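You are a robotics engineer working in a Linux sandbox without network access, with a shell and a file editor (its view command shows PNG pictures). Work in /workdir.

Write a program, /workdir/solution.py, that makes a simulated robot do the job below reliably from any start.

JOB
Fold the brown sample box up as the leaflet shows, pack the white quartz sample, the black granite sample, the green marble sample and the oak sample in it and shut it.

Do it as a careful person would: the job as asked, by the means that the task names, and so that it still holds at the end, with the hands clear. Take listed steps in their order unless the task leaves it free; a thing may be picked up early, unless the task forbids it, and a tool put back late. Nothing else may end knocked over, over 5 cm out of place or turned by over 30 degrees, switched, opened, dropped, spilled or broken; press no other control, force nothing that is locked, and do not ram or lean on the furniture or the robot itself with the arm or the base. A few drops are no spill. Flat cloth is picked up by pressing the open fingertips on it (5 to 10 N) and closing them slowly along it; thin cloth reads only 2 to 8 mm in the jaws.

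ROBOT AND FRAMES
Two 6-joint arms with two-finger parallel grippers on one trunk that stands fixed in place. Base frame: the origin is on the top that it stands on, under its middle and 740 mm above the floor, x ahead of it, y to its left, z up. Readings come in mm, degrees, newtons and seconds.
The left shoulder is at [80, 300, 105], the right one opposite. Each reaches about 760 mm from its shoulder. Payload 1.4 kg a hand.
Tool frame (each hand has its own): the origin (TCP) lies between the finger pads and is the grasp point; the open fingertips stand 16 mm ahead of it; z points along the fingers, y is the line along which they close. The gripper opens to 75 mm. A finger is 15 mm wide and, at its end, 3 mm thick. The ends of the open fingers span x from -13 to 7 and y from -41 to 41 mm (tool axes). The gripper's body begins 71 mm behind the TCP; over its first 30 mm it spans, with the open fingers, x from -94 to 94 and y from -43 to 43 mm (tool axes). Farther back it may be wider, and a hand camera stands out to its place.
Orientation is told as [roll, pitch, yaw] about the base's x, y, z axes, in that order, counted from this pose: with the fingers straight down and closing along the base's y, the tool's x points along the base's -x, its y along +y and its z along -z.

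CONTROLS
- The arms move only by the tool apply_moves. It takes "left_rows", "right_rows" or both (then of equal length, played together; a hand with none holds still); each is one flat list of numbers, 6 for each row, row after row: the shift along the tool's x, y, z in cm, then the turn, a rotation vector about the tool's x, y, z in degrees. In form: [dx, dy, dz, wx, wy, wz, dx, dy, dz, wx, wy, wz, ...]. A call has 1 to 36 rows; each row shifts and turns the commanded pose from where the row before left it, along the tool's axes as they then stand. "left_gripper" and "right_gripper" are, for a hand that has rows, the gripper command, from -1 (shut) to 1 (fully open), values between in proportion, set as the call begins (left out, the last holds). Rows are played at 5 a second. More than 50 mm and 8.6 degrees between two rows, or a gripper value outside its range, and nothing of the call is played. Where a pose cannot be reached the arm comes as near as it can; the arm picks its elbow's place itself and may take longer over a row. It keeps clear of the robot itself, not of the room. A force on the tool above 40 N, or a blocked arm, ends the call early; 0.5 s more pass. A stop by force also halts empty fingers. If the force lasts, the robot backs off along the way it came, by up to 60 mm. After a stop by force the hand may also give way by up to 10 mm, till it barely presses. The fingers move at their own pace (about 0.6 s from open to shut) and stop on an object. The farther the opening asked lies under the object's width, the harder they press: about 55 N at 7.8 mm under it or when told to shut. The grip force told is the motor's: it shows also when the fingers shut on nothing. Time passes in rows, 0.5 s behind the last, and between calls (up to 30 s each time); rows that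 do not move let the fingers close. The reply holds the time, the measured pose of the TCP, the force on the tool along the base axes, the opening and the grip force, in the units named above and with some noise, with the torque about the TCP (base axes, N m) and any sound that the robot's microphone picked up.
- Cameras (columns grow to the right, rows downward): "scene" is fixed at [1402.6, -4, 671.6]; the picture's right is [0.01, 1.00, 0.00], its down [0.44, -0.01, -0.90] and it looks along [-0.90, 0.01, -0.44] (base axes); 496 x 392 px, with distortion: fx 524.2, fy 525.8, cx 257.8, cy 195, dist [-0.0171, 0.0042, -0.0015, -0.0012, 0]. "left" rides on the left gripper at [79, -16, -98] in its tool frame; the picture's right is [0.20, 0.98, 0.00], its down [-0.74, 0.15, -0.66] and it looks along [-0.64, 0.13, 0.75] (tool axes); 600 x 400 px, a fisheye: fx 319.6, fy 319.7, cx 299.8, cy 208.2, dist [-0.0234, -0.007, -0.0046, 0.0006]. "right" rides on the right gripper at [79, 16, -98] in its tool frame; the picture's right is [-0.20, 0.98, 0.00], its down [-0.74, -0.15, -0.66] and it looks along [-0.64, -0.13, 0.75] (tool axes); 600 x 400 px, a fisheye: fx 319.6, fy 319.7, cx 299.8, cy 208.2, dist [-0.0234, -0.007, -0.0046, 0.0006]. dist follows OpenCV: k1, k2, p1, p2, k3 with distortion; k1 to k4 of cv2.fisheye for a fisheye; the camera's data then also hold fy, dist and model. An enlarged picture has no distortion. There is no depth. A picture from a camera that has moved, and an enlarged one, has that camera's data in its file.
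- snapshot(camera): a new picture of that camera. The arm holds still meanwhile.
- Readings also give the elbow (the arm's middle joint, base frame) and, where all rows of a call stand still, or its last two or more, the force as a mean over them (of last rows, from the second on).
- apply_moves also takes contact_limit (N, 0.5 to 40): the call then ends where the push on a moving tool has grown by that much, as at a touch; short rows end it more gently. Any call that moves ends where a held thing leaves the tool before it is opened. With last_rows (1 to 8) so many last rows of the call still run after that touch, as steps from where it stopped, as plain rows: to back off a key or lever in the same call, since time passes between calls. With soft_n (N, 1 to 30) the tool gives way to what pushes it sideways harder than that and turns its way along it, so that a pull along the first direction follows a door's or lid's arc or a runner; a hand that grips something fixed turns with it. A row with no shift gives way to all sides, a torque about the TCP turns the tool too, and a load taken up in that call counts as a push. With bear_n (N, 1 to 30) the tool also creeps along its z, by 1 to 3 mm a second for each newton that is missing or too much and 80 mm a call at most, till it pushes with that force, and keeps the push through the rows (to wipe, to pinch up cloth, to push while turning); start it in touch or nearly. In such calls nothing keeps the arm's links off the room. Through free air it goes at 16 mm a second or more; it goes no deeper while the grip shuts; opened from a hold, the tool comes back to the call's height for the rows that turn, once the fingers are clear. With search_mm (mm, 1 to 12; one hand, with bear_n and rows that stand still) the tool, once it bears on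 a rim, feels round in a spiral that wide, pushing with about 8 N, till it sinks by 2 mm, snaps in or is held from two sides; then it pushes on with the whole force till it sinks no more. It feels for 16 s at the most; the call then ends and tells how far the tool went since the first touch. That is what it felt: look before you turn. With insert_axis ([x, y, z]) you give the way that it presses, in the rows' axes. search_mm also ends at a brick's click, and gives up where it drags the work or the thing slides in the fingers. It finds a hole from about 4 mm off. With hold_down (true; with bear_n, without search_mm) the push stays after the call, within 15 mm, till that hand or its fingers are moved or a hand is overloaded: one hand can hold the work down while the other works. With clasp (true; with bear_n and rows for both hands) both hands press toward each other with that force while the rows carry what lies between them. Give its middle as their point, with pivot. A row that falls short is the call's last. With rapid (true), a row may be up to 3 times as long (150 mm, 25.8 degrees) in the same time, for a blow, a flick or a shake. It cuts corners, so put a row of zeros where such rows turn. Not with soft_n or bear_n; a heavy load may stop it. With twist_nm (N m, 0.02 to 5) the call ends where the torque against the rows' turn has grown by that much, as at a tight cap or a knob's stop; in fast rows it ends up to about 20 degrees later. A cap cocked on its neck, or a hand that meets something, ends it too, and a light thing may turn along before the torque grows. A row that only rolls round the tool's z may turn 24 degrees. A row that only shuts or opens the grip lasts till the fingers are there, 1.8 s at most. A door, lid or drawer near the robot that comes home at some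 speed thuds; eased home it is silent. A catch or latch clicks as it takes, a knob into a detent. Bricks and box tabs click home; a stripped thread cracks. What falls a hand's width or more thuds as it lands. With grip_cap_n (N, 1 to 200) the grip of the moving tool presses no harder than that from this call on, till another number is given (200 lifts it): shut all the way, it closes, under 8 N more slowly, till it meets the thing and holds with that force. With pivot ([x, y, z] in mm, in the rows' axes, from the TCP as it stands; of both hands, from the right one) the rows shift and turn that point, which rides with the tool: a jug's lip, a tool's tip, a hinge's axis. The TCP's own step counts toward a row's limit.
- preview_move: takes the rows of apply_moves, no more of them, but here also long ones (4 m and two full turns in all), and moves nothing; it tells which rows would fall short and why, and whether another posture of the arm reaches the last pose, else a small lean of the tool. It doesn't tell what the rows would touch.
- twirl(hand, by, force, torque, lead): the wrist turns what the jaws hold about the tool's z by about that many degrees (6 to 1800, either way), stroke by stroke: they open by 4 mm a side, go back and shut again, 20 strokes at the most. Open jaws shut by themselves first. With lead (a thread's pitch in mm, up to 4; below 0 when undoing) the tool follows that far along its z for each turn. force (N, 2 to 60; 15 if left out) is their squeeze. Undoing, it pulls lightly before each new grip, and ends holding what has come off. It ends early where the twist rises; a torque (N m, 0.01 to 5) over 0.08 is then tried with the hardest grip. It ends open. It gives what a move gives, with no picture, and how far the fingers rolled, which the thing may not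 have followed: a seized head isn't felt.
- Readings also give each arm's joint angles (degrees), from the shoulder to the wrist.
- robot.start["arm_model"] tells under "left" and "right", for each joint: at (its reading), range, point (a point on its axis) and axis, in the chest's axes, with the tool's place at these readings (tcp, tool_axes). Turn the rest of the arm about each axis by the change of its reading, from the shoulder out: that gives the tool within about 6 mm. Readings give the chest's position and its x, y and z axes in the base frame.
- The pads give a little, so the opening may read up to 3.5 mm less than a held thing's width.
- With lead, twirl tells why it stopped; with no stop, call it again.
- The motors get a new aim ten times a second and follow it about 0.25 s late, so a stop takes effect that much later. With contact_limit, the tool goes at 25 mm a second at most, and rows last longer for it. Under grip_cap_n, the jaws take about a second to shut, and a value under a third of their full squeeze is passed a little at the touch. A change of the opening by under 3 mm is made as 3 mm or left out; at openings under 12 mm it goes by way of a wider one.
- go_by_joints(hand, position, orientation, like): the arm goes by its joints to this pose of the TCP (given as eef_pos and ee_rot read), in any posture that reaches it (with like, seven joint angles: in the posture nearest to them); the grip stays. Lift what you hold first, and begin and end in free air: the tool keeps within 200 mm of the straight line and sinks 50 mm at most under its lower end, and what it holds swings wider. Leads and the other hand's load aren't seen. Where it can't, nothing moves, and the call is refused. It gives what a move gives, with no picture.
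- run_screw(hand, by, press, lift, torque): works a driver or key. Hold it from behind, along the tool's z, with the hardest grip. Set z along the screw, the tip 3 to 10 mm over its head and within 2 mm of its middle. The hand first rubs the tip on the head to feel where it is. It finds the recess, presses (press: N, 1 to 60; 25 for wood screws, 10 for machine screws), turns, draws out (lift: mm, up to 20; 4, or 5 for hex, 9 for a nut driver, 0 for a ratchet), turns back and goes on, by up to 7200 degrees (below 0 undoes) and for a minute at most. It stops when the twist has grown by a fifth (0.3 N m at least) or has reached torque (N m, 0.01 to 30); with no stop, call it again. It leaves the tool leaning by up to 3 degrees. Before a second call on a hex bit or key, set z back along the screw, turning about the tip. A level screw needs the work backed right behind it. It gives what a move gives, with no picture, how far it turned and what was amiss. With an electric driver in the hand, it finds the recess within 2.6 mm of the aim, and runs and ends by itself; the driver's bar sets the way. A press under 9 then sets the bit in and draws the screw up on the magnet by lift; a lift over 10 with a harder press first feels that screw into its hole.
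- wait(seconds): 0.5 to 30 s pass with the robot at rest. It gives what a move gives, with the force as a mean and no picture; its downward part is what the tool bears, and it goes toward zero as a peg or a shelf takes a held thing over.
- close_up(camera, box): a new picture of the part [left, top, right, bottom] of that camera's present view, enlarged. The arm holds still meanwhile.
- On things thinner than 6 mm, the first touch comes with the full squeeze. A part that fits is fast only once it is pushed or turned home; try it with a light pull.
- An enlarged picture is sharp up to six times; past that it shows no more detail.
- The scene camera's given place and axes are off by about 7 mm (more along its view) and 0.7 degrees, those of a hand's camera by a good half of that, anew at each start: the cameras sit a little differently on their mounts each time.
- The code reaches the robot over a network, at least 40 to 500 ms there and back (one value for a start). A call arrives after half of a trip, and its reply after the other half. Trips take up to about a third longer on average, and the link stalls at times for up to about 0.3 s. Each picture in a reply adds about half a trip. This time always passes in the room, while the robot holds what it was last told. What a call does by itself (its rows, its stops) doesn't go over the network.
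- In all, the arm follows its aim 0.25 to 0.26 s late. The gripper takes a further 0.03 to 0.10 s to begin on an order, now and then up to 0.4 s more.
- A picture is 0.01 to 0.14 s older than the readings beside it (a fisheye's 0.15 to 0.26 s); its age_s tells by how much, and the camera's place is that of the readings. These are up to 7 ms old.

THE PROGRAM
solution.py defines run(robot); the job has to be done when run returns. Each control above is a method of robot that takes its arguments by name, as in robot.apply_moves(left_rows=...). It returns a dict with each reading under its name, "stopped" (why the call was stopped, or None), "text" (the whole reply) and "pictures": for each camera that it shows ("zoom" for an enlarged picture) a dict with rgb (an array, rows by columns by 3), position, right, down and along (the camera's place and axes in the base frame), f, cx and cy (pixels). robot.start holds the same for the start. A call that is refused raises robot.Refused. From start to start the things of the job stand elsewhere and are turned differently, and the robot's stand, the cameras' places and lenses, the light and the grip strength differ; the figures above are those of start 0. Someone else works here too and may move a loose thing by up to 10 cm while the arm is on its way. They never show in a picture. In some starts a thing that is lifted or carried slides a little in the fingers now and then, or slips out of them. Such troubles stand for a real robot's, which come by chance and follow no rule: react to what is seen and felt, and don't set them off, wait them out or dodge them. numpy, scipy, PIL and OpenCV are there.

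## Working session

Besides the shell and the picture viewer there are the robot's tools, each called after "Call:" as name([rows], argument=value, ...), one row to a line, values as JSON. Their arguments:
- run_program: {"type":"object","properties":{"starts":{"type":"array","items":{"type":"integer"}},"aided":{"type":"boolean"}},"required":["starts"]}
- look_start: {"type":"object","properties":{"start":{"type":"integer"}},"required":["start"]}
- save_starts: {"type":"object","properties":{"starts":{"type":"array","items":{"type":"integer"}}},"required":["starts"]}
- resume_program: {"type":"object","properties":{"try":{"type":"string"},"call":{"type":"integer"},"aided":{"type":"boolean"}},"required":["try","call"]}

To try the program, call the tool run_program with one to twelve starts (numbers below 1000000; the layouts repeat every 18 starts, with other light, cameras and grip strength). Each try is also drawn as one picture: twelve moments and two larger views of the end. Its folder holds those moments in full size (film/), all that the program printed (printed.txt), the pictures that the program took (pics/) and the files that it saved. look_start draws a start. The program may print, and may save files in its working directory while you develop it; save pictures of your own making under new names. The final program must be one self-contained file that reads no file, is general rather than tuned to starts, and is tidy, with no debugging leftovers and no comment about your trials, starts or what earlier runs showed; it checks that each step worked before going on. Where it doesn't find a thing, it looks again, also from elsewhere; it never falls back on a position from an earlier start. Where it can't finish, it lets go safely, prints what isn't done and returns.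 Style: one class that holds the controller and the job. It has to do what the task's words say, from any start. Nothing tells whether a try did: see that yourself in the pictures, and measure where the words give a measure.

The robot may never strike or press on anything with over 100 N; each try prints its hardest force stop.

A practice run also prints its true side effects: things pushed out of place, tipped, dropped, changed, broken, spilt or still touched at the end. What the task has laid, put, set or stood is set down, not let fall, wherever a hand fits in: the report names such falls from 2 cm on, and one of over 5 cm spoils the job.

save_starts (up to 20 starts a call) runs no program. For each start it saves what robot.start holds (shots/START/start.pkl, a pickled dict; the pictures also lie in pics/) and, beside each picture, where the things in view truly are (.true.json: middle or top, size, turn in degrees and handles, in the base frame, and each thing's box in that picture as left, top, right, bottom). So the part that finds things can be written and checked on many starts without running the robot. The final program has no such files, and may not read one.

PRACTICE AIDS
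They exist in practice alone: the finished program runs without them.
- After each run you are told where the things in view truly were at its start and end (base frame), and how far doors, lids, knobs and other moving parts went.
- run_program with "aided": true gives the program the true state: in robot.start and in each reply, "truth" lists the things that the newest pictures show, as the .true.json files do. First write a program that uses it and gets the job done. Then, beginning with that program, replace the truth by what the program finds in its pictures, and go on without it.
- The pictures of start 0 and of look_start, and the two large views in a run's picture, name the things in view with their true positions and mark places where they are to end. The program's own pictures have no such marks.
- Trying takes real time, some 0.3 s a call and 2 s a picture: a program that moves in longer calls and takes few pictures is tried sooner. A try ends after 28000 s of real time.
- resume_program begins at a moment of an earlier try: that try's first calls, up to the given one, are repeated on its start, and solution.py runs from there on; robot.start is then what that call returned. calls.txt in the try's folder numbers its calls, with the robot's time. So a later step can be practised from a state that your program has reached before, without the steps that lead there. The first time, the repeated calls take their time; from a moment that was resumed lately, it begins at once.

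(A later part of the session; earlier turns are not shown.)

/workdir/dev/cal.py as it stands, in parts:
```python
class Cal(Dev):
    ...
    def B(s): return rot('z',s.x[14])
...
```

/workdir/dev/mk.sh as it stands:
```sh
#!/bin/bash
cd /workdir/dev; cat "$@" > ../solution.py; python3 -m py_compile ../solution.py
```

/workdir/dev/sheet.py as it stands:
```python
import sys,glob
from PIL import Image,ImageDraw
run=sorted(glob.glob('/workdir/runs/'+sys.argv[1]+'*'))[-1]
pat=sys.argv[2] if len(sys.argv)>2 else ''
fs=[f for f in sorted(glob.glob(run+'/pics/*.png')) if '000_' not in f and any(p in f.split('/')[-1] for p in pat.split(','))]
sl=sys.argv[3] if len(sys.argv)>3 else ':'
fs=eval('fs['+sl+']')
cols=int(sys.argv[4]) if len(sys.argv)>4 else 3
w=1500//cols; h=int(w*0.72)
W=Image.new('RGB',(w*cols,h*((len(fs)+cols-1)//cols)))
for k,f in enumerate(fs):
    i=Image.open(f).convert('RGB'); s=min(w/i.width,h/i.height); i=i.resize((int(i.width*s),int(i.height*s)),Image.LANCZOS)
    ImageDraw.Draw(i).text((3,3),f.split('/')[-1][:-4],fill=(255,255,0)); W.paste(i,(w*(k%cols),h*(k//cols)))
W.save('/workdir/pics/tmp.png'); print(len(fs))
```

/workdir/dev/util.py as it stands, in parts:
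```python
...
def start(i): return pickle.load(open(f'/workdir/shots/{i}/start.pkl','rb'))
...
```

```bash
cd /workdir/dev
cat > arm.py <<'EOF'
import numpy as np, cv2, json, pickle, time
from collections import namedtuple
from scipy.spatial.transform import Rotation
Ro=Rotation
np.set_printoptions(precision=1,suppress=True,linewidth=200)
HANDS = ('left', 'right')
UP = np.array([0., 0., 1.])
DOWN = np.diag([-1., 1., -1.])
SHOULDER_Y = {'left': 300., 'right': -300.}
LOW = np.array([-148., -88., 2., -88., -88., -118.])
HIGH = np.array([148., 118., 175., 88., 88., 118.])
STIFFNESS = np.array([80., 80., 80., 10., 10., 10.])
TIP = np.array([-3., 0., 16.])
WRIST_TO_TIP = np.array([44., 0., 166.3]) + TIP
UPPER_ARM, FOREARM, FOREARM_BEND, WRIST_LINK = 264., 252.24, np.arctan2(60, 245), 74.
Aim = namedtuple('Aim', 'tip axes push', defaults=[np.zeros(3)])

def turn(axis, degrees):
    axis = np.asarray(axis, float)
    return cv2.Rodrigues(np.radians(degrees) * axis / np.linalg.norm(axis))[0]
def turn_of(axes):
    return np.degrees(Rotation.from_matrix(axes).as_rotvec())
def turn_by(vector):
    return cv2.Rodrigues(np.radians(np.asarray(vector, float)))[0]
def toward(azimuth):
    return np.array([np.cos(np.radians(azimuth)), np.sin(np.radians(azimuth)), 0.])
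def tool(heading, lean=0., lean_to=0.):
    return turn(toward(lean_to + 90), lean) @ turn(UP, heading) @ DOWN
def cross(a, b):
    return np.array([a[1] * b[2] - a[2] * b[1], a[2] * b[0] - a[0] * b[2], a[0] * b[1] - a[1] * b[0]])
def chain(hand, joints):
    """Points on the six joint axes, these axes, the fingertips' middle and the tool's axes."""
    swing, q2, q3, q4, q5, q6 = np.radians(joints)
    out, side = toward(joints[0]), toward(joints[0] + 90)
    def along(angle):
        return np.sin(angle) * out + np.cos(angle) * UP
    pitch = q2 + q3 + q4
    foot = np.array([60., SHOULDER_Y[hand], 105.])
    shoulder = foot + 20 * out
    elbow = shoulder + UPPER_ARM * along(q2)
    fore = elbow + FOREARM * along(q2 + q3 - FOREARM_BEND)
    wrist = fore + WRIST_LINK * along(pitch)
    z = np.cos(q5) * along(pitch) + np.sin(q5) * side
    x0 = along(pitch + np.pi / 2)
    x = np.cos(q6) * x0 + np.sin(q6) * cross(z, x0)
    axes = np.stack([x, cross(z, x), z], 1)
    return (np.array([foot, shoulder, elbow, fore, wrist, wrist]), np.array([UP, side, side, side, -x0, z]),
            wrist + axes @ WRIST_TO_TIP, axes)
def forward(hand, joints):
    return chain(hand, joints)[2:]
def inverse(hand, tip, axes):
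    wrist = tip - axes @ WRIST_TO_TIP - [60, SHOULDER_Y[hand], 105]
    swing = np.degrees(np.arctan2(wrist[1], wrist[0]))
    out, side, z = toward(swing), toward(swing + 90), axes[:, 2]
    pitch = np.arctan2(z @ out, z[2]) % (2 * np.pi)
    far, high = wrist @ out - WRIST_LINK * np.sin(pitch) - 20, wrist[2] - WRIST_LINK * np.cos(pitch)
    cosine = (far ** 2 + high ** 2 - UPPER_ARM ** 2 - FOREARM ** 2) / (2 * UPPER_ARM * FOREARM)
    if abs(cosine) > 1:
        return None
    bend = np.arccos(cosine)
    q2 = np.arctan2(far, high) - np.arctan2(FOREARM * np.sin(bend), UPPER_ARM + FOREARM * np.cos(bend))
    q3 = bend + FOREARM_BEND
    x0 = np.cos(pitch) * out - np.sin(pitch) * UP
    q6 = np.arctan2(cross(x0, axes[:, 0]) @ z, x0 @ axes[:, 0])
    return np.r_[swing, np.degrees([q2, q3, pitch - q2 - q3, np.arcsin(np.clip(z @ side, -1, 1)), q6])]
def levers(hand, joints):
    """Joint torques (N m) for each newton of push at the fingertips."""
    points, axes, tip, _ = chain(hand, joints)
    return np.cross(axes, tip - points) / 1000
def spare(joints):
    return -99. if joints is None else min((joints - LOW).min(), (HIGH - joints).min())

class Arm:
    def __init__(s, robot):
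        s.robot = robot; s.ncall = -1; s.things = {}
        s.offset = {h: np.zeros(6) for h in HANDS}; s.mount = {h: np.zeros(3) for h in HANDS}
        s.note(robot.start)
        s.sent = {h: s.read(h) for h in HANDS}
        s.aim = {h: Aim(*s.pose(h)) for h in HANDS}
    def note(s, r):
        s.ncall += 1
        if 'left_eef_pos' in r: s.r = r
        t = r.get('truth')
        if t:
            for x in (t['things'] if isinstance(t, dict) else t): s.things[x['name'].replace('brown sample box', '').strip() or 'box'] = x
        if r.get('stopped'): print('STOPPED', r['stopped'])
        return r
    def read(s, h):
        axes = Rotation.from_euler('xyz', s.r[h + '_ee_rot'], degrees=True).as_matrix() @ DOWN
        return np.array(s.r[h + '_eef_pos'], float) + axes @ TIP, axes
    def joints(s, h): return inverse(h, *s.read(h)) + s.offset[h]
    def pose(s, h): return forward(h, s.joints(h))
    def op(s, h): return s.r[h + '_opening']
    def sync(s):
        for h in HANDS:
            tip, axes = s.read(h); tip = tip + 10 * UP
            s.note(s.robot.go_by_joints(hand=h, position=(tip - axes @ TIP).tolist(), orientation=Rotation.from_matrix(axes @ DOWN).as_euler('xyz', degrees=True).tolist()))
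            s.sent[h] = (tip, axes); s.aim[h] = Aim(*forward(h, inverse(h, tip, axes) + s.offset[h]))
    def command(s, h, aim):
        q = inverse(h, aim.tip, aim.axes)
        if q is None: raise RuntimeError(f'unreachable {h} {aim.tip}')
        q = q - s.offset[h] + np.degrees(levers(h, q) @ aim.push / STIFFNESS)
        if spare(q) < 0: print('LIMIT', h, q)
        return forward(h, np.clip(q, LOW, HIGH))
    def felt(s, h):
        q = inverse(h, *s.read(h)); torque = STIFFNESS * np.radians(inverse(h, *s.sent[h]) - q); w = np.array([1, 1, 1, 4, 4, 4.])
        return np.linalg.lstsq(levers(h, q) * w[:, None], torque * w, rcond=None)[0]
    def move(s, left=None, right=None, mm=30, deg=7, newton=4, grip=None, hold=0, **kw):
        ways = {h: w if isinstance(w, list) else [w] for h, w in zip(HANDS, (left, right)) if w is not None}
        rows = {h: [] for h in ways}
        for k in range(max(map(len, ways.values()))):
            legs = {h: (s.aim[h], w[min(k, len(w) - 1)]) for h, w in ways.items()}
            n = max(max(np.linalg.norm(b.tip - a.tip) / mm, np.linalg.norm(turn_of(a.axes.T @ b.axes)) / deg, np.linalg.norm(b.push - a.push) / newton) for a, b in legs.values())
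            n = max(1, int(np.ceil(n - 1e-6)))
            for h, (a, b) in legs.items():
                w = turn_of(a.axes.T @ b.axes)
                rows[h] += [s.command(h, Aim(a.tip + t * (b.tip - a.tip), a.axes @ turn_by(t * w), a.push + t * (b.push - a.push))) for t in np.arange(1, n + 1) / n]
                s.aim[h] = b
        return s.play({h: r + r[-1:] * hold for h, r in rows.items()}, grip, **kw)
    def play(s, poses, grip=None, **kw):
        rows = {h: [] for h in poses}
        for step in zip(*poses.values()):
            moves = {}
            for h, (tip, axes) in zip(poses, step):
                tip0, axes0 = s.sent[h]
                moves[h] = (tip - axes @ TIP - tip0 + axes0 @ TIP, turn_of(axes0.T @ axes), axes0); s.sent[h] = (tip, axes)
            n = 1 + int(max(max(np.linalg.norm(d) / 49, np.linalg.norm(w) / 8.5) for d, w, _ in moves.values()))
            for h, (d, w, axes0) in moves.items():
                rows[h] += [np.r_[(axes0 @ turn_by(w * k / n)).T @ d / n / 10, w / n] for k in range(n)]
        for a in range(0, len(rows[h]), 36):
            args = {h + '_rows': np.round(np.ravel(r[a:a + 36]), 4).tolist() for h, r in rows.items()}
            args.update({h + '_gripper': float(w / 37.5 - 1) for h, w in (grip or {}).items()})
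            r = s.note(s.robot.apply_moves(**args, **kw))
            if 'short' in r['text']: print([l for l in r['text'].split('\n') if 'short' in l])
            if r['stopped']:
                for h in poses: s.sent[h] = s.read(h); s.aim[h] = Aim(*s.pose(h))
                break
        return r
    def swing(s, left=None, right=None, **kw):
        ends = {h: e for h, e in zip(HANDS, (left, right)) if e is not None}
        q = {h: (inverse(h, *s.aim[h][:2]), inverse(h, *e[:2])) for h, e in ends.items()}
        n = 1 + int(max(max(abs(b - a).max() / 6, np.linalg.norm(ends[h].tip - s.aim[h].tip) / 40) for h, (a, b) in q.items()))
        return s.move(**{h: [Aim(s.aim[h].tip + t * (ends[h].tip - s.aim[h].tip), forward(h, a + t * (b - a))[1]) for t in np.arange(1, n + 1) / n] for h, (a, b) in q.items()}, mm=45, deg=8.4, **kw)
    def grip(s, h, w, **kw): return s.move(**{h: s.aim[h]}, grip={h: w}, hold=2, **kw)
EOF
cat > xp.py <<'EOF'
STATE=None
class X(Arm):
    """exploration: known calibration, box pose from truth"""
    def __init__(s,robot):
        Arm.__init__(s,robot)
        s.offset={'left':np.array([-1.1,0.9,-0.9,0.3,2.5,0.2]),'right':np.array([-1.6,1.4,-1.0,1.9,0.3,-2.6])}
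        if STATE:
            st=pickle.loads(bytes.fromhex(STATE)); s.__dict__.update(st); s.note(robot.start); s.ncall-=1
        else:
            s.scene={k:v for k,v in robot.start['pictures']['scene'].items() if k!='rgb'}; s.sync()
        s.boxframe()
    def boxframe(s):
        b=s.things['box']; s.B=turn(UP,b['yaw']); s.b=np.array(b['centre'][:2]+[0.]); s.yaw=b['yaw']
    def W(s,x,y,z): return s.b+s.B@[x,y,z]
    def mark(s,tag):
        print('MARK',tag,s.ncall)
        open(f'state_{s.ncall}.txt','w').write(pickle.dumps({'aim':{h:tuple(a) for h,a in s.aim.items()},**{k:getattr(s,k) for k in ('sent','things','scene','ncall')}}).hex())
    def zoom(s,P,half=130):
        c=s.scene; d=np.asarray(P)-c['position']; z=d@c['along']; u=c['cx']+c['f']*(d@c['right'])/z; v=c['cy']+c['f']*(d@c['down'])/z; k=half*c['f']/z
        return s.note(s.robot.close_up(camera='scene',box=[float(max(0,u-k)),float(max(0,v-k*.79)),float(min(496,u+k)),float(min(392,v+k*.79))]))
    def snap(s,h): return s.note(s.robot.snapshot(camera=h))
    def rep(s,tag,*hands):
        b=s.things['box']
        ab=lambda k:''.join(w[0] for w in k.split()).upper() if k not in('lid','lid flap') else k[-4:].strip()
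        snd=[l for l in s.r['text'].split('\n') if 'click' in l or 'thud' in l or 'sound' in l]
        f=lambda v:','.join(f'{x:.1f}' for x in v)
        print(f"{tag:7s}{s.r['time_s']:.0f}s",*[f"{h[0]} {f((s.pose(h)[0]-s.b)@s.B)} e{f((s.pose(h)[0]-s.aim[h].tip)@s.B)} F{f(s.felt(h)@s.B)} op{s.op(h):.0f} |" for h in hands],' '.join(f"{ab(k)}={v['now']:.0f}" for k,v in s.things.items() if 'now' in v and abs(v['now'])>1.5),'|',*[int(v) for v in b['centre']],int(b['yaw']),b['tilt'],*snd)
    def hinge(s,xy,out,head):
        """frame of a crease: point xy and outward azimuth out in box axes; the hand heads along out+head"""
        o=s.W(*xy,0); az=s.yaw+out; u=toward(az)
        def pose(d,z,lean,fd=0,fz=0,along=0):
            return Aim(o+u*d+z*UP+toward(az+90)*along,tool(az+head,lean,az),u*fd+fz*UP)
        return pose
_init=X.__init__
def _i(s,robot):
    _init(s,robot); s.aim={h:Aim(*a) for h,a in s.aim.items()}
X.__init__=_i
cs=lambda a:(np.cos(np.radians(a)),np.sin(np.radians(a)))
EOF
cat > e9.py <<'EOF'
def run(robot):
    d=X(robot)
    F={'right':d.hinge((-76.5,0),180,90),'left':d.hinge((76.5,0),0,-90)}
    both=lambda *a,**k:{h:F[h](*a,**k) for h in HANDS}
    P=d.W(0,0,20); ln=22
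    d.swing(**both(58,60,ln),grip={h:0 for h in HANDS})
    d.move(**both(57,8,ln)); d.rep('above',*HANDS)
    d.move(**both(57,1,ln,0,-3)); d.rep('touch',*HANDS)
    d.move(**both(51,1,ln,-4,-1.5),mm=3); d.rep('edge',*HANDS)
    d.move(**both(51,1,ln,-8,-1.5)); d.rep('edge',*HANDS); d.zoom(P,150)
    def arc(th,f=8):
        c,s=cs(th); fp=min(2,th/10)
        return both(48*c+3,48*s+1,ln,-f*c-fp*s,-f*s+fp*c)
    for th,f in ((5,8),(10,8),(20,8),(30,7),(45,5),(60,4),(75,2),(90,1),(100,1),(112,1)):
        d.move(**arc(th,f),mm=4); d.rep(f'arc{th}',*HANDS)
        if th in (10,30,75,112): d.zoom(P,150)
    d.move(**both(20,50,ln),mm=10); d.rep('free',*HANDS); d.zoom(P,150)
    d.mark('sides')
EOF
./mk.sh arm.py xp.py e9.py
```

```text
(no output)
```

Call:
run_program(starts=[6], aided=true)

```text
start 6: the program ran to its end; ended at 25 s after 24 calls; force stops 0; side effects: none; picture: runs/017_start6/film.png
truly, at the start (base frame, mm): brown sample box middle [239.0, -90.0, 2.0], turned 73.0 degrees; white quartz sample middle [400.0, 159.0, 14.0], turned -176.0 degrees; brown sample box inside top [237.0, -89.0, 3.0], turned 73.0 degrees; black granite sample middle [308.0, 244.0, 14.0], turned -176.0 degrees; green marble sample middle [321.0, 148.0, 14.0], turned -168.0 degrees; oak sample middle [388.0, 254.0, 14.0], turned -175.0 degrees; blue sample tray middle [354.0, 201.0, 6.0], turned -172.0 degrees; brown sample box left front ear middle [307.0, -216.0, 2.0], turned to -0.0 degrees (shut 90.0, open 0.0); brown sample box inner wall middle [387.0, -135.0, 2.0], turned to -0.0 degrees (shut 90.0, open 0.0); brown sample box wall top middle [361.0, -127.0, 2.0], turned to -0.0 degrees (shut 90.0, open 0.0); brown sample box front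 wall middle [335.0, -119.0, 2.0], turned to -0.0 degrees (shut 90.0, open 0.0); brown sample box left side middle [209.0, -186.0, 2.0], turned to -0.0 degrees (shut 90.0, open 0.0); brown sample box right front ear middle [366.0, -24.0, 2.0], turned to -0.0 degrees (shut 90.0, open 0.0); brown sample box right side middle [268.0, 6.0, 2.0], turned to -0.0 degrees (shut 90.0, open 0.0); brown sample box left back ear middle [114.0, -157.0, 2.0], turned to 0.0 degrees (shut 90.0, open 0.0); brown sample box right back ear middle [172.0, 35.0, 2.0], turned to 0.0 degrees (shut 90.0, open 0.0)
truly, at the end (base frame, mm): brown sample box middle [241.0, -82.0, 2.0], turned 74.0 degrees; white quartz sample middle [400.0, 159.0, 14.0], turned -176.0 degrees; brown sample box inside top [239.0, -82.0, 3.0], turned 74.0 degrees; black granite sample middle [308.0, 244.0, 14.0], turned -176.0 degrees; green marble sample middle [321.0, 148.0, 14.0], turned -168.0 degrees; oak sample middle [388.0, 254.0, 14.0], turned -175.0 degrees; brown sample box left side middle [213.0, -179.0, 2.0], turned to -0.0 degrees (shut 90.0, open 0.0); brown sample box right side middle [269.0, 15.0, 2.0], turned to -0.0 degrees (shut 90.0, open 0.0); brown sample box left back ear middle [117.0, -151.0, 2.0], turned to 0.1 degrees (shut 90.0, open 0.0); brown sample box right back ear middle [172.0, 42.0, 2.0], turned to 0.0 degrees (shut 90.0, open 0.0); brown sample box right front ear middle [367.0, -14.0, 2.0], turned to 0.0 degrees (shut 90.0, open 0.0); brown sample box left front ear middle [312.0, -207.0, 2.0], turned to 0.0 degrees (shut 90.0, open 0.0); brown sample box back wall middle [144.0, -55.0, 2.0], turned to -0.0 degrees (shut 90.0, open 0.0); brown sample box front wall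 middle [338.0, -110.0, 2.0], turned to 0.1 degrees (shut 90.0, open 0.0); brown sample box wall top middle [364.0, -117.0, 2.0], turned to 0.0 degrees (shut 90.0, open 0.0); brown sample box inner wall middle [390.0, -125.0, 2.0], turned to 0.0 degrees (shut 90.0, open 0.0)
truly, parts that move: brown sample box left front ear turns from 90 (shut) to 0 (open) degrees: -0 at the start, -0 to -0 on the way, 0 at the end; brown sample box inner wall turns from 90 (shut) to 0 (open) degrees: -0 at the start, -0 to -0 on the way, 0 at the end; brown sample box wall top turns from 90 (shut) to 0 (open) degrees: -0 at the start, -0 to -0 on the way, 0 at the end; brown sample box front wall turns from 90 (shut) to 0 (open) degrees: -0 at the start, -0 to 0.1 on the way, 0.1 at the end; brown sample box left side turns from 90 (shut) to 0 (open) degrees: -0 at the start, -0 to -0 on the way, -0 at the end; brown sample box right front ear turns from 90 (shut) to 0 (open) degrees: -0 at the start, -0 to -0 on the way, 0 at the end; brown sample box right side turns from 90 (shut) to 0 (open) degrees: -0 at the start, -0 to -0 on the way, -0 at the end; brown sample box left back ear turns from 90 (shut) to 0 (open) degrees: 0 at the start, 0 to 0.1 on the way, 0.1 at the end
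above  6s l 134.4,-1.7,11.1 e0.9,-1.7,3.1 F-1.1,0.1,-1.9 op0 | r -132.9,-2.1,9.1 e0.6,-2.1,1.1 F0.6,0.3,-1.1 op0 |  | 239 -90 2 73 0
touch  7s l 137.6,0.8,-0.9 e4.1,0.8,-1.9 F-1.0,-0.0,-2.8 op0 | r -136.3,-0.6,3.0 e-2.8,-0.6,2.0 F3.0,0.1,-7.5 op0 |  | 239 -90 2 73 0
edge   8s l 124.8,0.6,2.2 e-2.7,0.6,1.2 F-3.4,-0.1,-1.6 op0 | r -126.3,-3.0,3.5 e1.2,-3.0,2.5 F5.1,0.3,-4.3 op0 |  | 240 -87 2 74 0
edge   9s l 105.8,1.0,9.0 e-21.7,1.0,8.0 F-3.1,-0.5,-0.8 op0 | r -113.4,-3.3,8.3 e14.1,-3.3,7.3 F4.3,-0.2,-1.8 op0 |  | 241 -82 2 74 0
arc5   10s l 94.6,-3.4,17.4 e-32.8,-3.4,12.2 F0.3,-0.0,1.0 op0 | r -102.5,-8.8,16.6 e24.9,-8.8,11.5 F-1.1,0.1,2.3 op0 |  | 241 -82 2 74 0
arc10  11s l 94.5,-3.3,21.0 e-32.2,-3.3,11.6 F0.2,0.0,1.0 op0 | r -101.3,-9.2,21.2 e25.4,-9.2,11.9 F-1.0,0.1,1.9 op0 |  | 241 -82 2 74 0
arc20  13s l 92.6,-3.0,27.2 e-32.0,-3.0,9.8 F0.5,0.1,1.4 op0 | r -98.9,-8.9,29.7 e25.7,-8.9,12.2 F-0.7,0.0,1.2 op0 |  | 241 -82 2 74 0
arc30  14s l 94.0,-1.0,31.4 e-27.1,-1.0,6.4 F0.5,-0.2,0.8 op0 | r -99.9,-7.1,34.0 e21.2,-7.1,9.0 F-0.5,-0.1,0.8 op0 |  | 241 -82 2 74 0
arc45  16s l 95.3,-1.5,36.5 e-18.1,-1.5,1.6 F0.5,0.0,0.8 op0 | r -99.1,-4.9,39.2 e14.4,-4.9,4.3 F-0.9,-0.1,1.4 op0 |  | 241 -82 2 74 0
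arc60  17s l 91.2,-0.6,42.4 e-12.3,-0.6,-0.2 F0.2,-0.1,-0.0 op0 | r -93.9,-4.4,43.8 e9.6,-4.4,1.2 F-1.0,-0.0,1.4 op0 |  | 241 -82 2 74 0
arc75  19s l 82.9,-0.2,47.9 e-9.1,-0.2,0.6 F0.3,0.0,0.1 op0 | r -85.6,-2.7,49.3 e6.3,-2.7,2.0 F0.2,0.0,-0.1 op0 |  | 241 -82 2 74 0
arc90  21s l 72.3,0.1,51.1 e-7.2,0.1,2.1 F-0.2,-0.1,-0.6 op0 | r -73.8,-2.3,50.1 e5.7,-2.3,1.1 F-0.4,-0.1,0.7 op0 |  | 241 -82 2 74 0
arc100 22s l 66.0,0.4,49.5 e-5.2,0.4,1.2 F-0.5,-0.1,-0.9 op0 | r -66.7,-1.0,49.1 e4.5,-1.0,0.8 F-0.0,-0.1,0.2 op0 |  | 241 -82 2 74 0
arc112 23s l 57.6,1.1,44.1 e-3.9,1.1,-1.4 F-0.0,-0.2,-0.4 op0 | r -58.9,0.2,45.5 e2.6,0.2,-0.0 F0.2,-0.1,-0.2 op0 |  | 241 -82 2 74 0
free   25s l 96.2,-0.4,48.4 e-0.3,-0.4,-1.6 F0.4,0.1,0.8 op0 | r -96.1,-0.2,50.7 e0.4,-0.2,0.7 F0.3,0.1,-0.5 op0 |  | 241 -82 2 74 0
MARK sides 24
```

```bash
cd /workdir/dev; python3 sheet.py 017 zoom : 3
```

```text
6
```

View /workdir/pics/tmp.png

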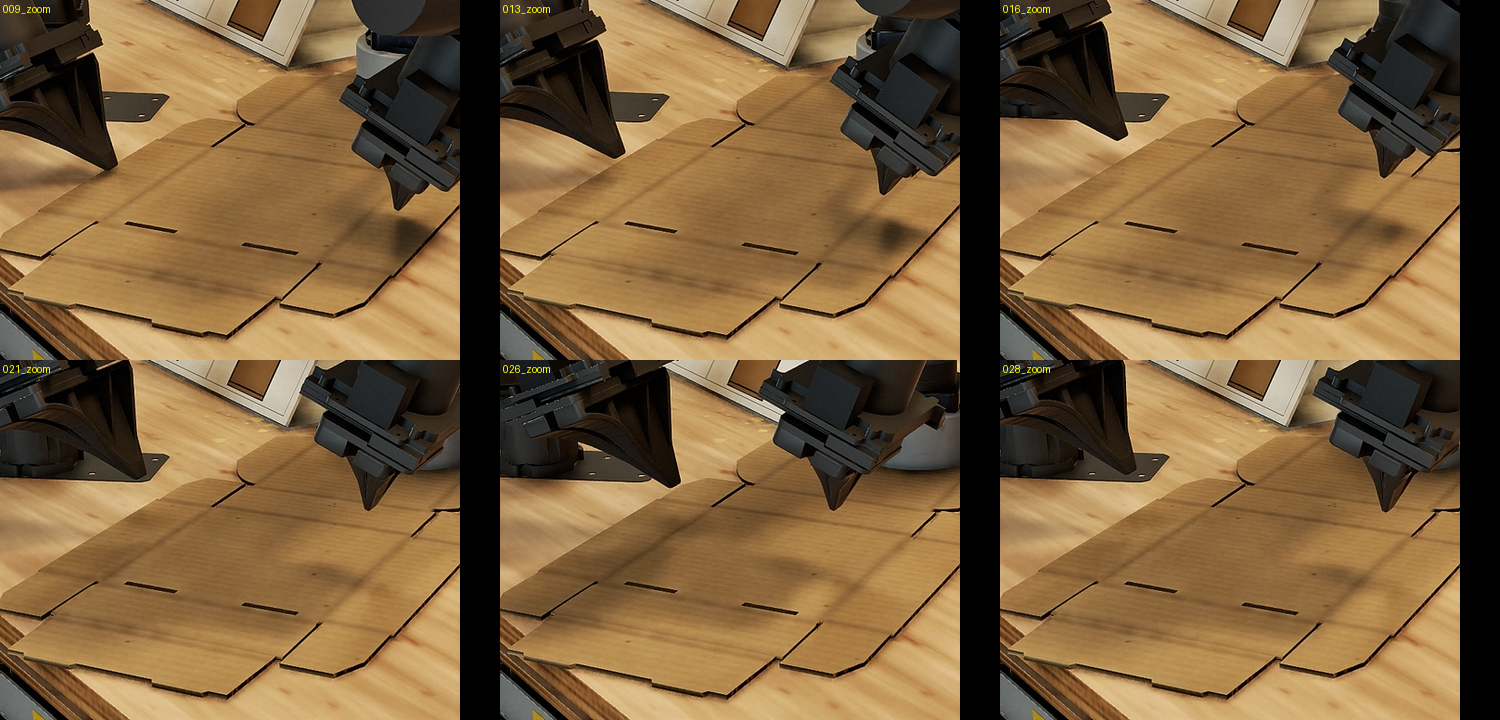

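```bash
cd /workdir/dev; cat > e9.py <<'EOF'
def run(robot):
    d=X(robot)
    for h,o,sx,head,w,ln in (('right','left',-1,90,0,15),('left','right',1,-90,0,15)):
        d.boxframe()
        F=d.hinge((sx*76.5,0),90-90*sx,head); G=d.hinge((0,0),90+90*sx,-head)
        P=d.W(sx*70,0,20)
        d.swing(**{h:F(54,70,ln),o:G(0,70,30)},grip={h:w,o:0})
        d.move(**{h:F(54,7,ln),o:G(0,10,30)}); d.rep('above',h,o)
        d.move(**{h:F(54,-2,ln,0,-1),o:G(0,2,30,0,-4)},mm=5); d.rep('touch',h,o)
        z0=d.pose(h)[0][2]; t=d.pose(o)[0]
        d.move(**{h:F(51,z0,ln,-3,-3),o:Aim(t,d.aim[o].axes,-18*UP)},mm=3); d.rep('slide',h,o)
        d.move(**{h:F(51,z0,ln,-9,-2)}); d.rep('edge',h,o); d.zoom(P,100)
        d0=(d.pose(h)[0]-F(0,0,0).tip)@toward(d.yaw+90-90*sx)
        def arc(th,f=8):
            c,s=cs(th); fp=min(2,th/10)
            return {h:F(d0-48+48*c,48*s+z0,ln,-f*c-fp*s,-f*s+fp*c)}
        for th,f in ((5,8),(10,8),(20,8),(30,7),(45,5),(60,4),(75,2),(90,1),(100,1),(112,1)):
            d.move(**arc(th,f),mm=4); d.rep(f'arc{th}',h)
            if th in (30,112): d.zoom(P,100)
        d.move(**{h:F(25,50,ln)},mm=10); d.rep('free',h,o)
        d.move(**{h:F(60,80,ln),o:[G(0,10,30),G(40,90,30)]}); d.rep('up',h,o)
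    d.mark('sides')
EOF
./mk.sh arm.py xp.py e9.py
```

```text
(no output)
```

Call:
run_program(starts=[6], aided=true)

```text
start 6: the program ran to its end; ended at 52 s after 42 calls; force stops 0; side effects: none; picture: runs/018_start6/film.png
truly, at the start (base frame, mm): brown sample box middle [239.0, -90.0, 2.0], turned 73.0 degrees; white quartz sample middle [400.0, 159.0, 14.0], turned -176.0 degrees; brown sample box inside top [237.0, -89.0, 3.0], turned 73.0 degrees; black granite sample middle [308.0, 244.0, 14.0], turned -176.0 degrees; green marble sample middle [321.0, 148.0, 14.0], turned -168.0 degrees; oak sample middle [388.0, 254.0, 14.0], turned -175.0 degrees; blue sample tray middle [354.0, 201.0, 6.0], turned -172.0 degrees; brown sample box left front ear middle [307.0, -216.0, 2.0], turned to -0.0 degrees (shut 90.0, open 0.0); brown sample box inner wall middle [387.0, -135.0, 2.0], turned to -0.0 degrees (shut 90.0, open 0.0); brown sample box wall top middle [361.0, -127.0, 2.0], turned to -0.0 degrees (shut 90.0, open 0.0); brown sample box front wall middle [335.0, -119.0, 2.0], turned to -0.0 degrees (shut 90.0, open 0.0); brown sample box left side middle [209.0, -186.0, 2.0], turned to -0.0 degrees (shut 90.0, open 0.0); brown sample box right front ear middle [366.0, -24.0, 2.0], turned to -0.0 degrees (shut 90.0, open 0.0); brown sample box right side middle [268.0, 6.0, 2.0], turned to -0.0 degrees (shut 90.0, open 0.0); brown sample box left back ear middle [114.0, -157.0, 2.0], turned to 0.0 degrees (shut 90.0, open 0.0); brown sample box right back ear middle [172.0, 35.0, 2.0], turned to 0.0 degrees (shut 90.0, open 0.0)
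truly, at the end (base frame, mm): brown sample box middle [239.0, -89.0, 2.0], turned 73.0 degrees; white quartz sample middle [400.0, 159.0, 14.0], turned -176.0 degrees; brown sample box inside top [237.0, -88.0, 3.0], turned 73.0 degrees; black granite sample middle [308.0, 244.0, 14.0], turned -176.0 degrees; green marble sample middle [321.0, 148.0, 14.0], turned -168.0 degrees; oak sample middle [388.0, 254.0, 14.0], turned -175.0 degrees; brown sample box right side middle [268.0, 8.0, 2.0], turned to 0.8 degrees (shut 90.0, open 0.0); brown sample box left side middle [210.0, -185.0, 2.0], turned to 0.5 degrees (shut 90.0, open 0.0); brown sample box right back ear middle [172.0, 36.0, 2.0], turned to 0.0 degrees (shut 90.0, open 0.0); brown sample box right front ear middle [366.0, -22.0, 2.0], turned to -0.0 degrees (shut 90.0, open 0.0); brown sample box back wall middle [142.0, -59.0, 2.0], turned to 0.1 degrees (shut 90.0, open 0.0); brown sample box left back ear middle [114.0, -156.0, 2.0], turned to 0.0 degrees (shut 90.0, open 0.0); brown sample box front wall middle [335.0, -118.0, 2.0], turned to 0.0 degrees (shut 90.0, open 0.0); brown sample box left front ear middle [308.0, -215.0, 2.0], turned to -0.0 degrees (shut 90.0, open 0.0); brown sample box wall top middle [361.0, -126.0, 2.0], turned to -0.0 degrees (shut 90.0, open 0.0); brown sample box inner wall middle [387.0, -134.0, 2.0], turned to -0.0 degrees (shut 90.0, open 0.0)
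truly, parts that move: brown sample box left front ear turns from 90 (shut) to 0 (open) degrees: -0 at the start, -0 to -0 on the way, -0 at the end; brown sample box inner wall turns from 90 (shut) to 0 (open) degrees: -0 at the start, -0 to -0 on the way, -0 at the end; brown sample box wall top turns from 90 (shut) to 0 (open) degrees: -0 at the start, -0 to -0 on the way, -0 at the end; brown sample box front wall turns from 90 (shut) to 0 (open) degrees: -0 at the start, -0 to -0 on the way, 0 at the end; brown sample box left side turns from 90 (shut) to 0 (open) degrees: -0 at the start, -0 to 5.4 on the way, 0.5 at the end; brown sample box right front ear turns from 90 (shut) to 0 (open) degrees: -0 at the start, -0 to -0 on the way, -0 at the end; brown sample box right side turns from 90 (shut) to 0 (open) degrees: -0 at the start, -0 to 4.7 on the way, 0.8 at the end; brown sample box left back ear turns from 90 (shut) to 0 (open) degrees: 0 at the start, 0 to 0 on the way, 0 at the end
 -89 2 73 0
arc30  14s r -93.9,-10.5,35.4 e26.8,-10.5,8.9 F-0.3,-0.0,0.6 op0 |  | 239 -89 2 73 0
arc45  16s r -94.5,-7.2,41.1 e18.6,-7.2,4.7 F-0.4,-0.1,0.7 op0 |  | 239 -89 2 73 0
arc60  18s r -89.8,-4.7,46.2 e13.3,-4.7,2.1 F-0.3,-0.1,0.6 op0 |  | 239 -89 2 73 0
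arc75  19s r -82.7,-3.0,50.3 e8.9,-3.0,1.4 F-0.3,-0.1,0.5 op0 |  | 239 -89 2 73 0
arc90  21s r -71.6,-2.7,51.8 e7.5,-2.7,1.4 F-0.1,-0.1,0.4 op0 |  | 239 -89 2 73 0
arc100 22s r -65.0,-0.9,49.8 e5.8,-0.9,0.0 F-0.4,-0.3,0.8 op0 |  | 239 -89 2 73 0
arc112 23s r -57.1,-1.2,46.1 e4.1,-1.2,-0.9 F-0.3,-0.2,0.6 op0 |  | 239 -89 2 73 0
free   25s r -101.6,0.2,49.3 e-0.1,0.2,-0.7 F-0.3,-0.0,0.7 op0 | l 6.4,0.8,0.1 e3.3,-0.0,-3.2 F-0.7,0.4,-17.4 op0 |  | 239 -89 2 73 0
up     27s r -136.2,0.8,77.9 e0.3,0.8,-2.1 F-1.0,-0.2,2.4 op0 | l 40.6,-0.3,86.7 e0.6,-0.3,-3.3 F0.5,0.0,1.1 op0 |  | 239 -89 2 73 0
above  30s l 129.7,-0.1,9.8 e-0.8,-0.1,2.8 F-0.4,-0.0,-1.4 op0 | r 1.5,-0.4,12.8 e1.5,-0.4,2.8 F1.3,0.3,-1.8 op0 |  | 239 -89 2 73 0
touch  32s l 131.0,0.6,-0.8 e0.5,0.6,1.2 F-0.4,-0.0,-1.7 op0 | r -2.4,1.7,4.6 e-2.4,1.7,2.6 F4.2,0.3,-8.6 op0 |  | 239 -89 2 73 0
slide  33s l 123.6,-0.5,-0.3 e-3.9,-0.5,0.5 F-2.3,-0.0,-2.6 op0 | r -5.1,4.2,3.0 e-2.7,2.5,-1.6 F1.2,-0.5,-18.2 op0 |  | 239 -89 2 73 0
edge   34s l 121.5,-0.8,0.1 e-6.0,-0.8,0.9 F-7.9,-0.2,-1.5 op0 | r -5.2,3.9,2.9 e-2.8,2.1,-1.7 F1.3,-0.4,-18.2 op0 |  | 239 -89 2 73 0
arc5   35s l 121.3,-0.6,1.8 e-0.1,-0.6,-1.6 F-7.7,-0.1,0.6 op0 | RS=2 | 239 -89 2 73 0
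arc10  36s l 120.9,-0.5,4.3 e0.1,-0.5,-3.2 F-7.5,-0.1,1.2 op0 | RS=5 | 239 -89 2 73 0
arc20  38s l 85.2,-3.4,23.0 e-33.5,-3.4,7.4 F-0.6,-0.4,1.1 op0 |  | 239 -89 2 73 0
arc30  39s l 83.6,-5.2,29.0 e-31.5,-5.2,5.8 F0.2,0.0,0.7 op0 |  | 239 -89 2 73 0
arc45  41s l 85.5,-3.7,35.6 e-22.0,-3.7,2.4 F0.1,0.0,0.2 op0 |  | 239 -89 2 73 0
arc60  42s l 81.8,-2.2,41.0 e-15.7,-2.2,0.3 F0.0,0.0,-0.2 op0 |  | 239 -89 2 73 0
arc75  44s l 75.7,-0.4,45.7 e-10.3,-0.4,0.2 F0.1,-0.1,-0.0 op0 |  | 239 -89 2 73 0
arc90  45s l 64.3,-0.9,49.1 e-9.2,-0.9,1.9 F0.1,-0.1,-0.6 op0 |  | 239 -89 2 73 0
arc100 46s l 58.8,-1.4,46.5 e-6.3,-1.4,0.0 F-0.3,0.1,-0.5 op0 |  | 239 -89 2 73 0
arc112 48s l 50.5,0.8,42.0 e-5.0,0.8,-1.7 F0.0,-0.1,-0.2 op0 |  | 239 -89 2 73 0
free   50s l 100.4,0.6,47.7 e-1.1,0.6,-2.3 F0.7,-0.1,1.3 op0 | r -5.2,4.0,2.9 e-2.8,2.2,-1.7 F1.3,-0.5,-18.2 op0 |  | 239 -89 2 73 0
up     52s l 137.0,0.3,75.9 e0.5,0.3,-4.1 F0.5,-0.2,1.9 op0 | r -39.6,0.3,88.6 e0.4,0.3,-1.4 F-1.1,-0.2,1.4 op0 |  | 239 -89 2 73 0
MARK sides 42
```

```bash
cd /workdir/dev; head -16 ../runs/018*/printed.txt; python3 sheet.py 018 zoom : 3
```

```text
above  6s r -131.0,-0.6,8.2 e-0.5,-0.6,1.2 F0.8,0.1,-1.8 op0 | l -0.1,-2.0,13.4 e-0.1,-2.0,3.4 F-0.9,0.2,-1.2 op0 |  | 239 -90 2 73 0
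touch  7s r -131.4,0.2,2.5 e-0.9,0.2,4.5 F2.6,0.0,-7.3 op0 | l 3.1,0.8,3.3 e3.1,0.8,1.3 F-1.7,-0.0,-5.1 op0 |  | 239 -90 2 73 0
slide  8s r -129.1,0.2,2.8 e-1.6,0.2,0.4 F3.8,-0.0,-4.2 op0 | l 6.1,0.7,-0.1 e3.0,-0.1,-3.4 F-0.8,0.4,-17.3 op0 |  | 239 -90 2 73 0
edge   10s r -127.1,-0.3,3.4 e0.4,-0.3,0.9 F9.4,0.2,-3.0 op0 | l 6.2,0.7,0.1 e3.1,-0.1,-3.2 F-0.7,0.4,-17.3 op0 |  | 239 -90 2 73 0
arc5   11s r -127.3,-0.6,5.0 e-0.3,-0.6,-1.7 F7.3,0.3,1.8 op0 | LS=2 | 239 -90 2 73 0
arc10  12s r -126.7,-0.6,8.1 e-0.2,-0.6,-2.7 F6.8,0.3,2.9 op0 | LS=5 | 239 -89 2 73 0
arc20  13s r -97.2,-10.1,28.2 e27.0,-10.1,9.3 F0.6,0.0,1.4 op0 |  | 239 -89 2 73 0
arc30  14s r -93.9,-10.5,35.4 e26.8,-10.5,8.9 F-0.3,-0.0,0.6 op0 |  | 239 -89 2 73 0
arc45  16s r -94.5,-7.2,41.1 e18.6,-7.2,4.7 F-0.4,-0.1,0.7 op0 |  | 239 -89 2 73 0
arc60  18s r -89.8,-4.7,46.2 e13.3,-4.7,2.1 F-0.3,-0.1,0.6 op0 |  | 239 -89 2 73 0
arc75  19s r -82.7,-3.0,50.3 e8.9,-3.0,1.4 F-0.3,-0.1,0.5 op0 |  | 239 -89 2 73 0
arc90  21s r -71.6,-2.7,51.8 e7.5,-2.7,1.4 F-0.1,-0.1,0.4 op0 |  | 239 -89 2 73 0
arc100 22s r -65.0,-0.9,49.8 e5.8,-0.9,0.0 F-0.4,-0.3,0.8 op0 |  | 239 -89 2 73 0
arc112 23s r -57.1,-1.2,46.1 e4.1,-1.2,-0.9 F-0.3,-0.2,0.6 op0 |  | 239 -89 2 73 0
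free   25s r -101.6,0.2,49.3 e-0.1,0.2,-0.7 F-0.3,-0.0,0.7 op0 | l 6.4,0.8,0.1 e3.3,-0.0,-3.2 F-0.7,0.4,-17.4 op0 |  | 239 -89 2 73 0
up     27s r -136.2,0.8,77.9 e0.3,0.8,-2.1 F-1.0,-0.2,2.4 op0 | l 40.6,-0.3,86.7 e0.6,-0.3,-3.3 F0.5,0.0,1.1 op0 |  | 239 -89 2 73 0
6
```

View /workdir/pics/tmp.png

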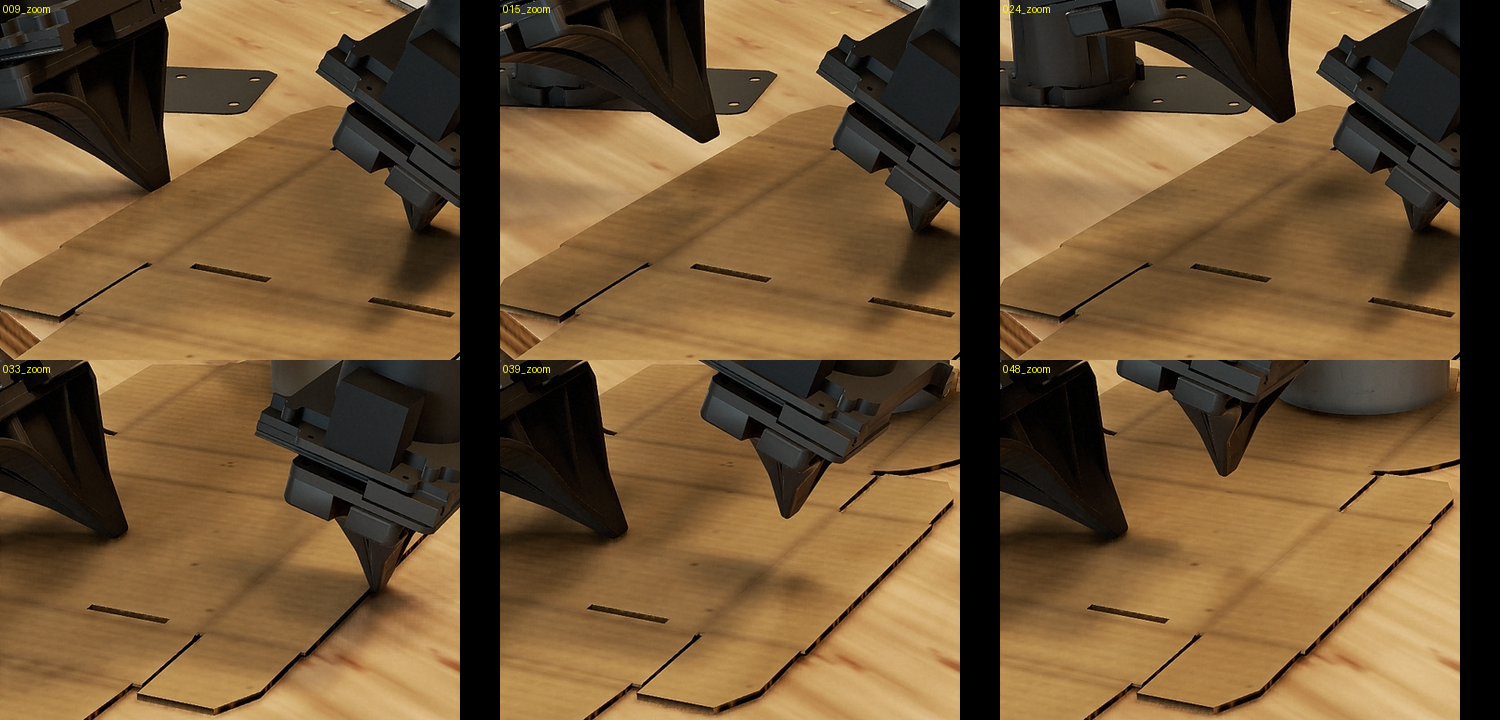

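```bash
cd /workdir/dev; cat > e9.py <<'EOF'
def run(robot):
    d=X(robot)
    for h,o,sx,head,w,ln,pre in (('right','left',-1,90,75,8,9),('left','right',1,-90,75,8,12)):
        d.boxframe()
        F0=d.hinge((sx*76.5,0),90-90*sx,head); G=d.hinge((0,0),90+90*sx,-head)
        u=toward(d.yaw+90-90*sx)
        def F(*a,w=75):
            A=F0(*a); y=A.axes[:,1]*np.sign(A.axes[:,1]@u); return A._replace(tip=A.tip-y*w/2)
        def outer():
            p,R=d.pose(h); y=R[:,1]*np.sign(R[:,1]@u); return p+y*d.op(h)/2
        P=d.W(sx*70,0,20)
        d.swing(**{h:F(51,70,ln),o:G(10,70,30)},grip={h:w,o:0})
        d.move(**{h:F(51,7,ln),o:G(10,10,30)}); d.rep('above',h,o)
        d.move(**{h:F(51,-2,ln,0,-1),o:G(10,2,30,0,-4)},mm=5); d.rep('touch',h,o)
        z0=outer()[2]; t=d.pose(o)[0]
        d.move(**{h:F(48,z0,ln,-3,-3),o:Aim(t,d.aim[o].axes,-20*UP)},mm=3); d.rep('slide',h,o)
        d.move(**{h:F(48,z0,ln,-pre,-2)}); d.rep('edge',h,o); d.zoom(P,100)
        d0=(outer()-F0(0,0,0).tip)@u; print(z0,d0)
        def arc(th,f=8):
            c,s=cs(th); fp=min(2.5,th/8)
            return {h:F(d0-48+48*c,48*s+z0,ln,-f*c-fp*s,-f*s+fp*c)}
        for th,f in ((5,1),(10,1),(15,1),(20,1),(25,1),(30,1),(40,.8),(50,.6),(60,.4)):
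            d.move(**arc(th,f*pre),mm=4); d.rep(f'arc{th}',h)
            if th in (20,60): d.zoom(P,100)
        d.move(**{h:F(55,42,ln)},mm=10); d.rep('free',h,o)
        d.move(**{h:F(60,80,ln),o:[G(10,10,30),G(40,90,30)]}); d.rep('up',h,o)
    d.mark('sides')
EOF
./mk.sh arm.py xp.py e9.py
```

```text
(no output)
```

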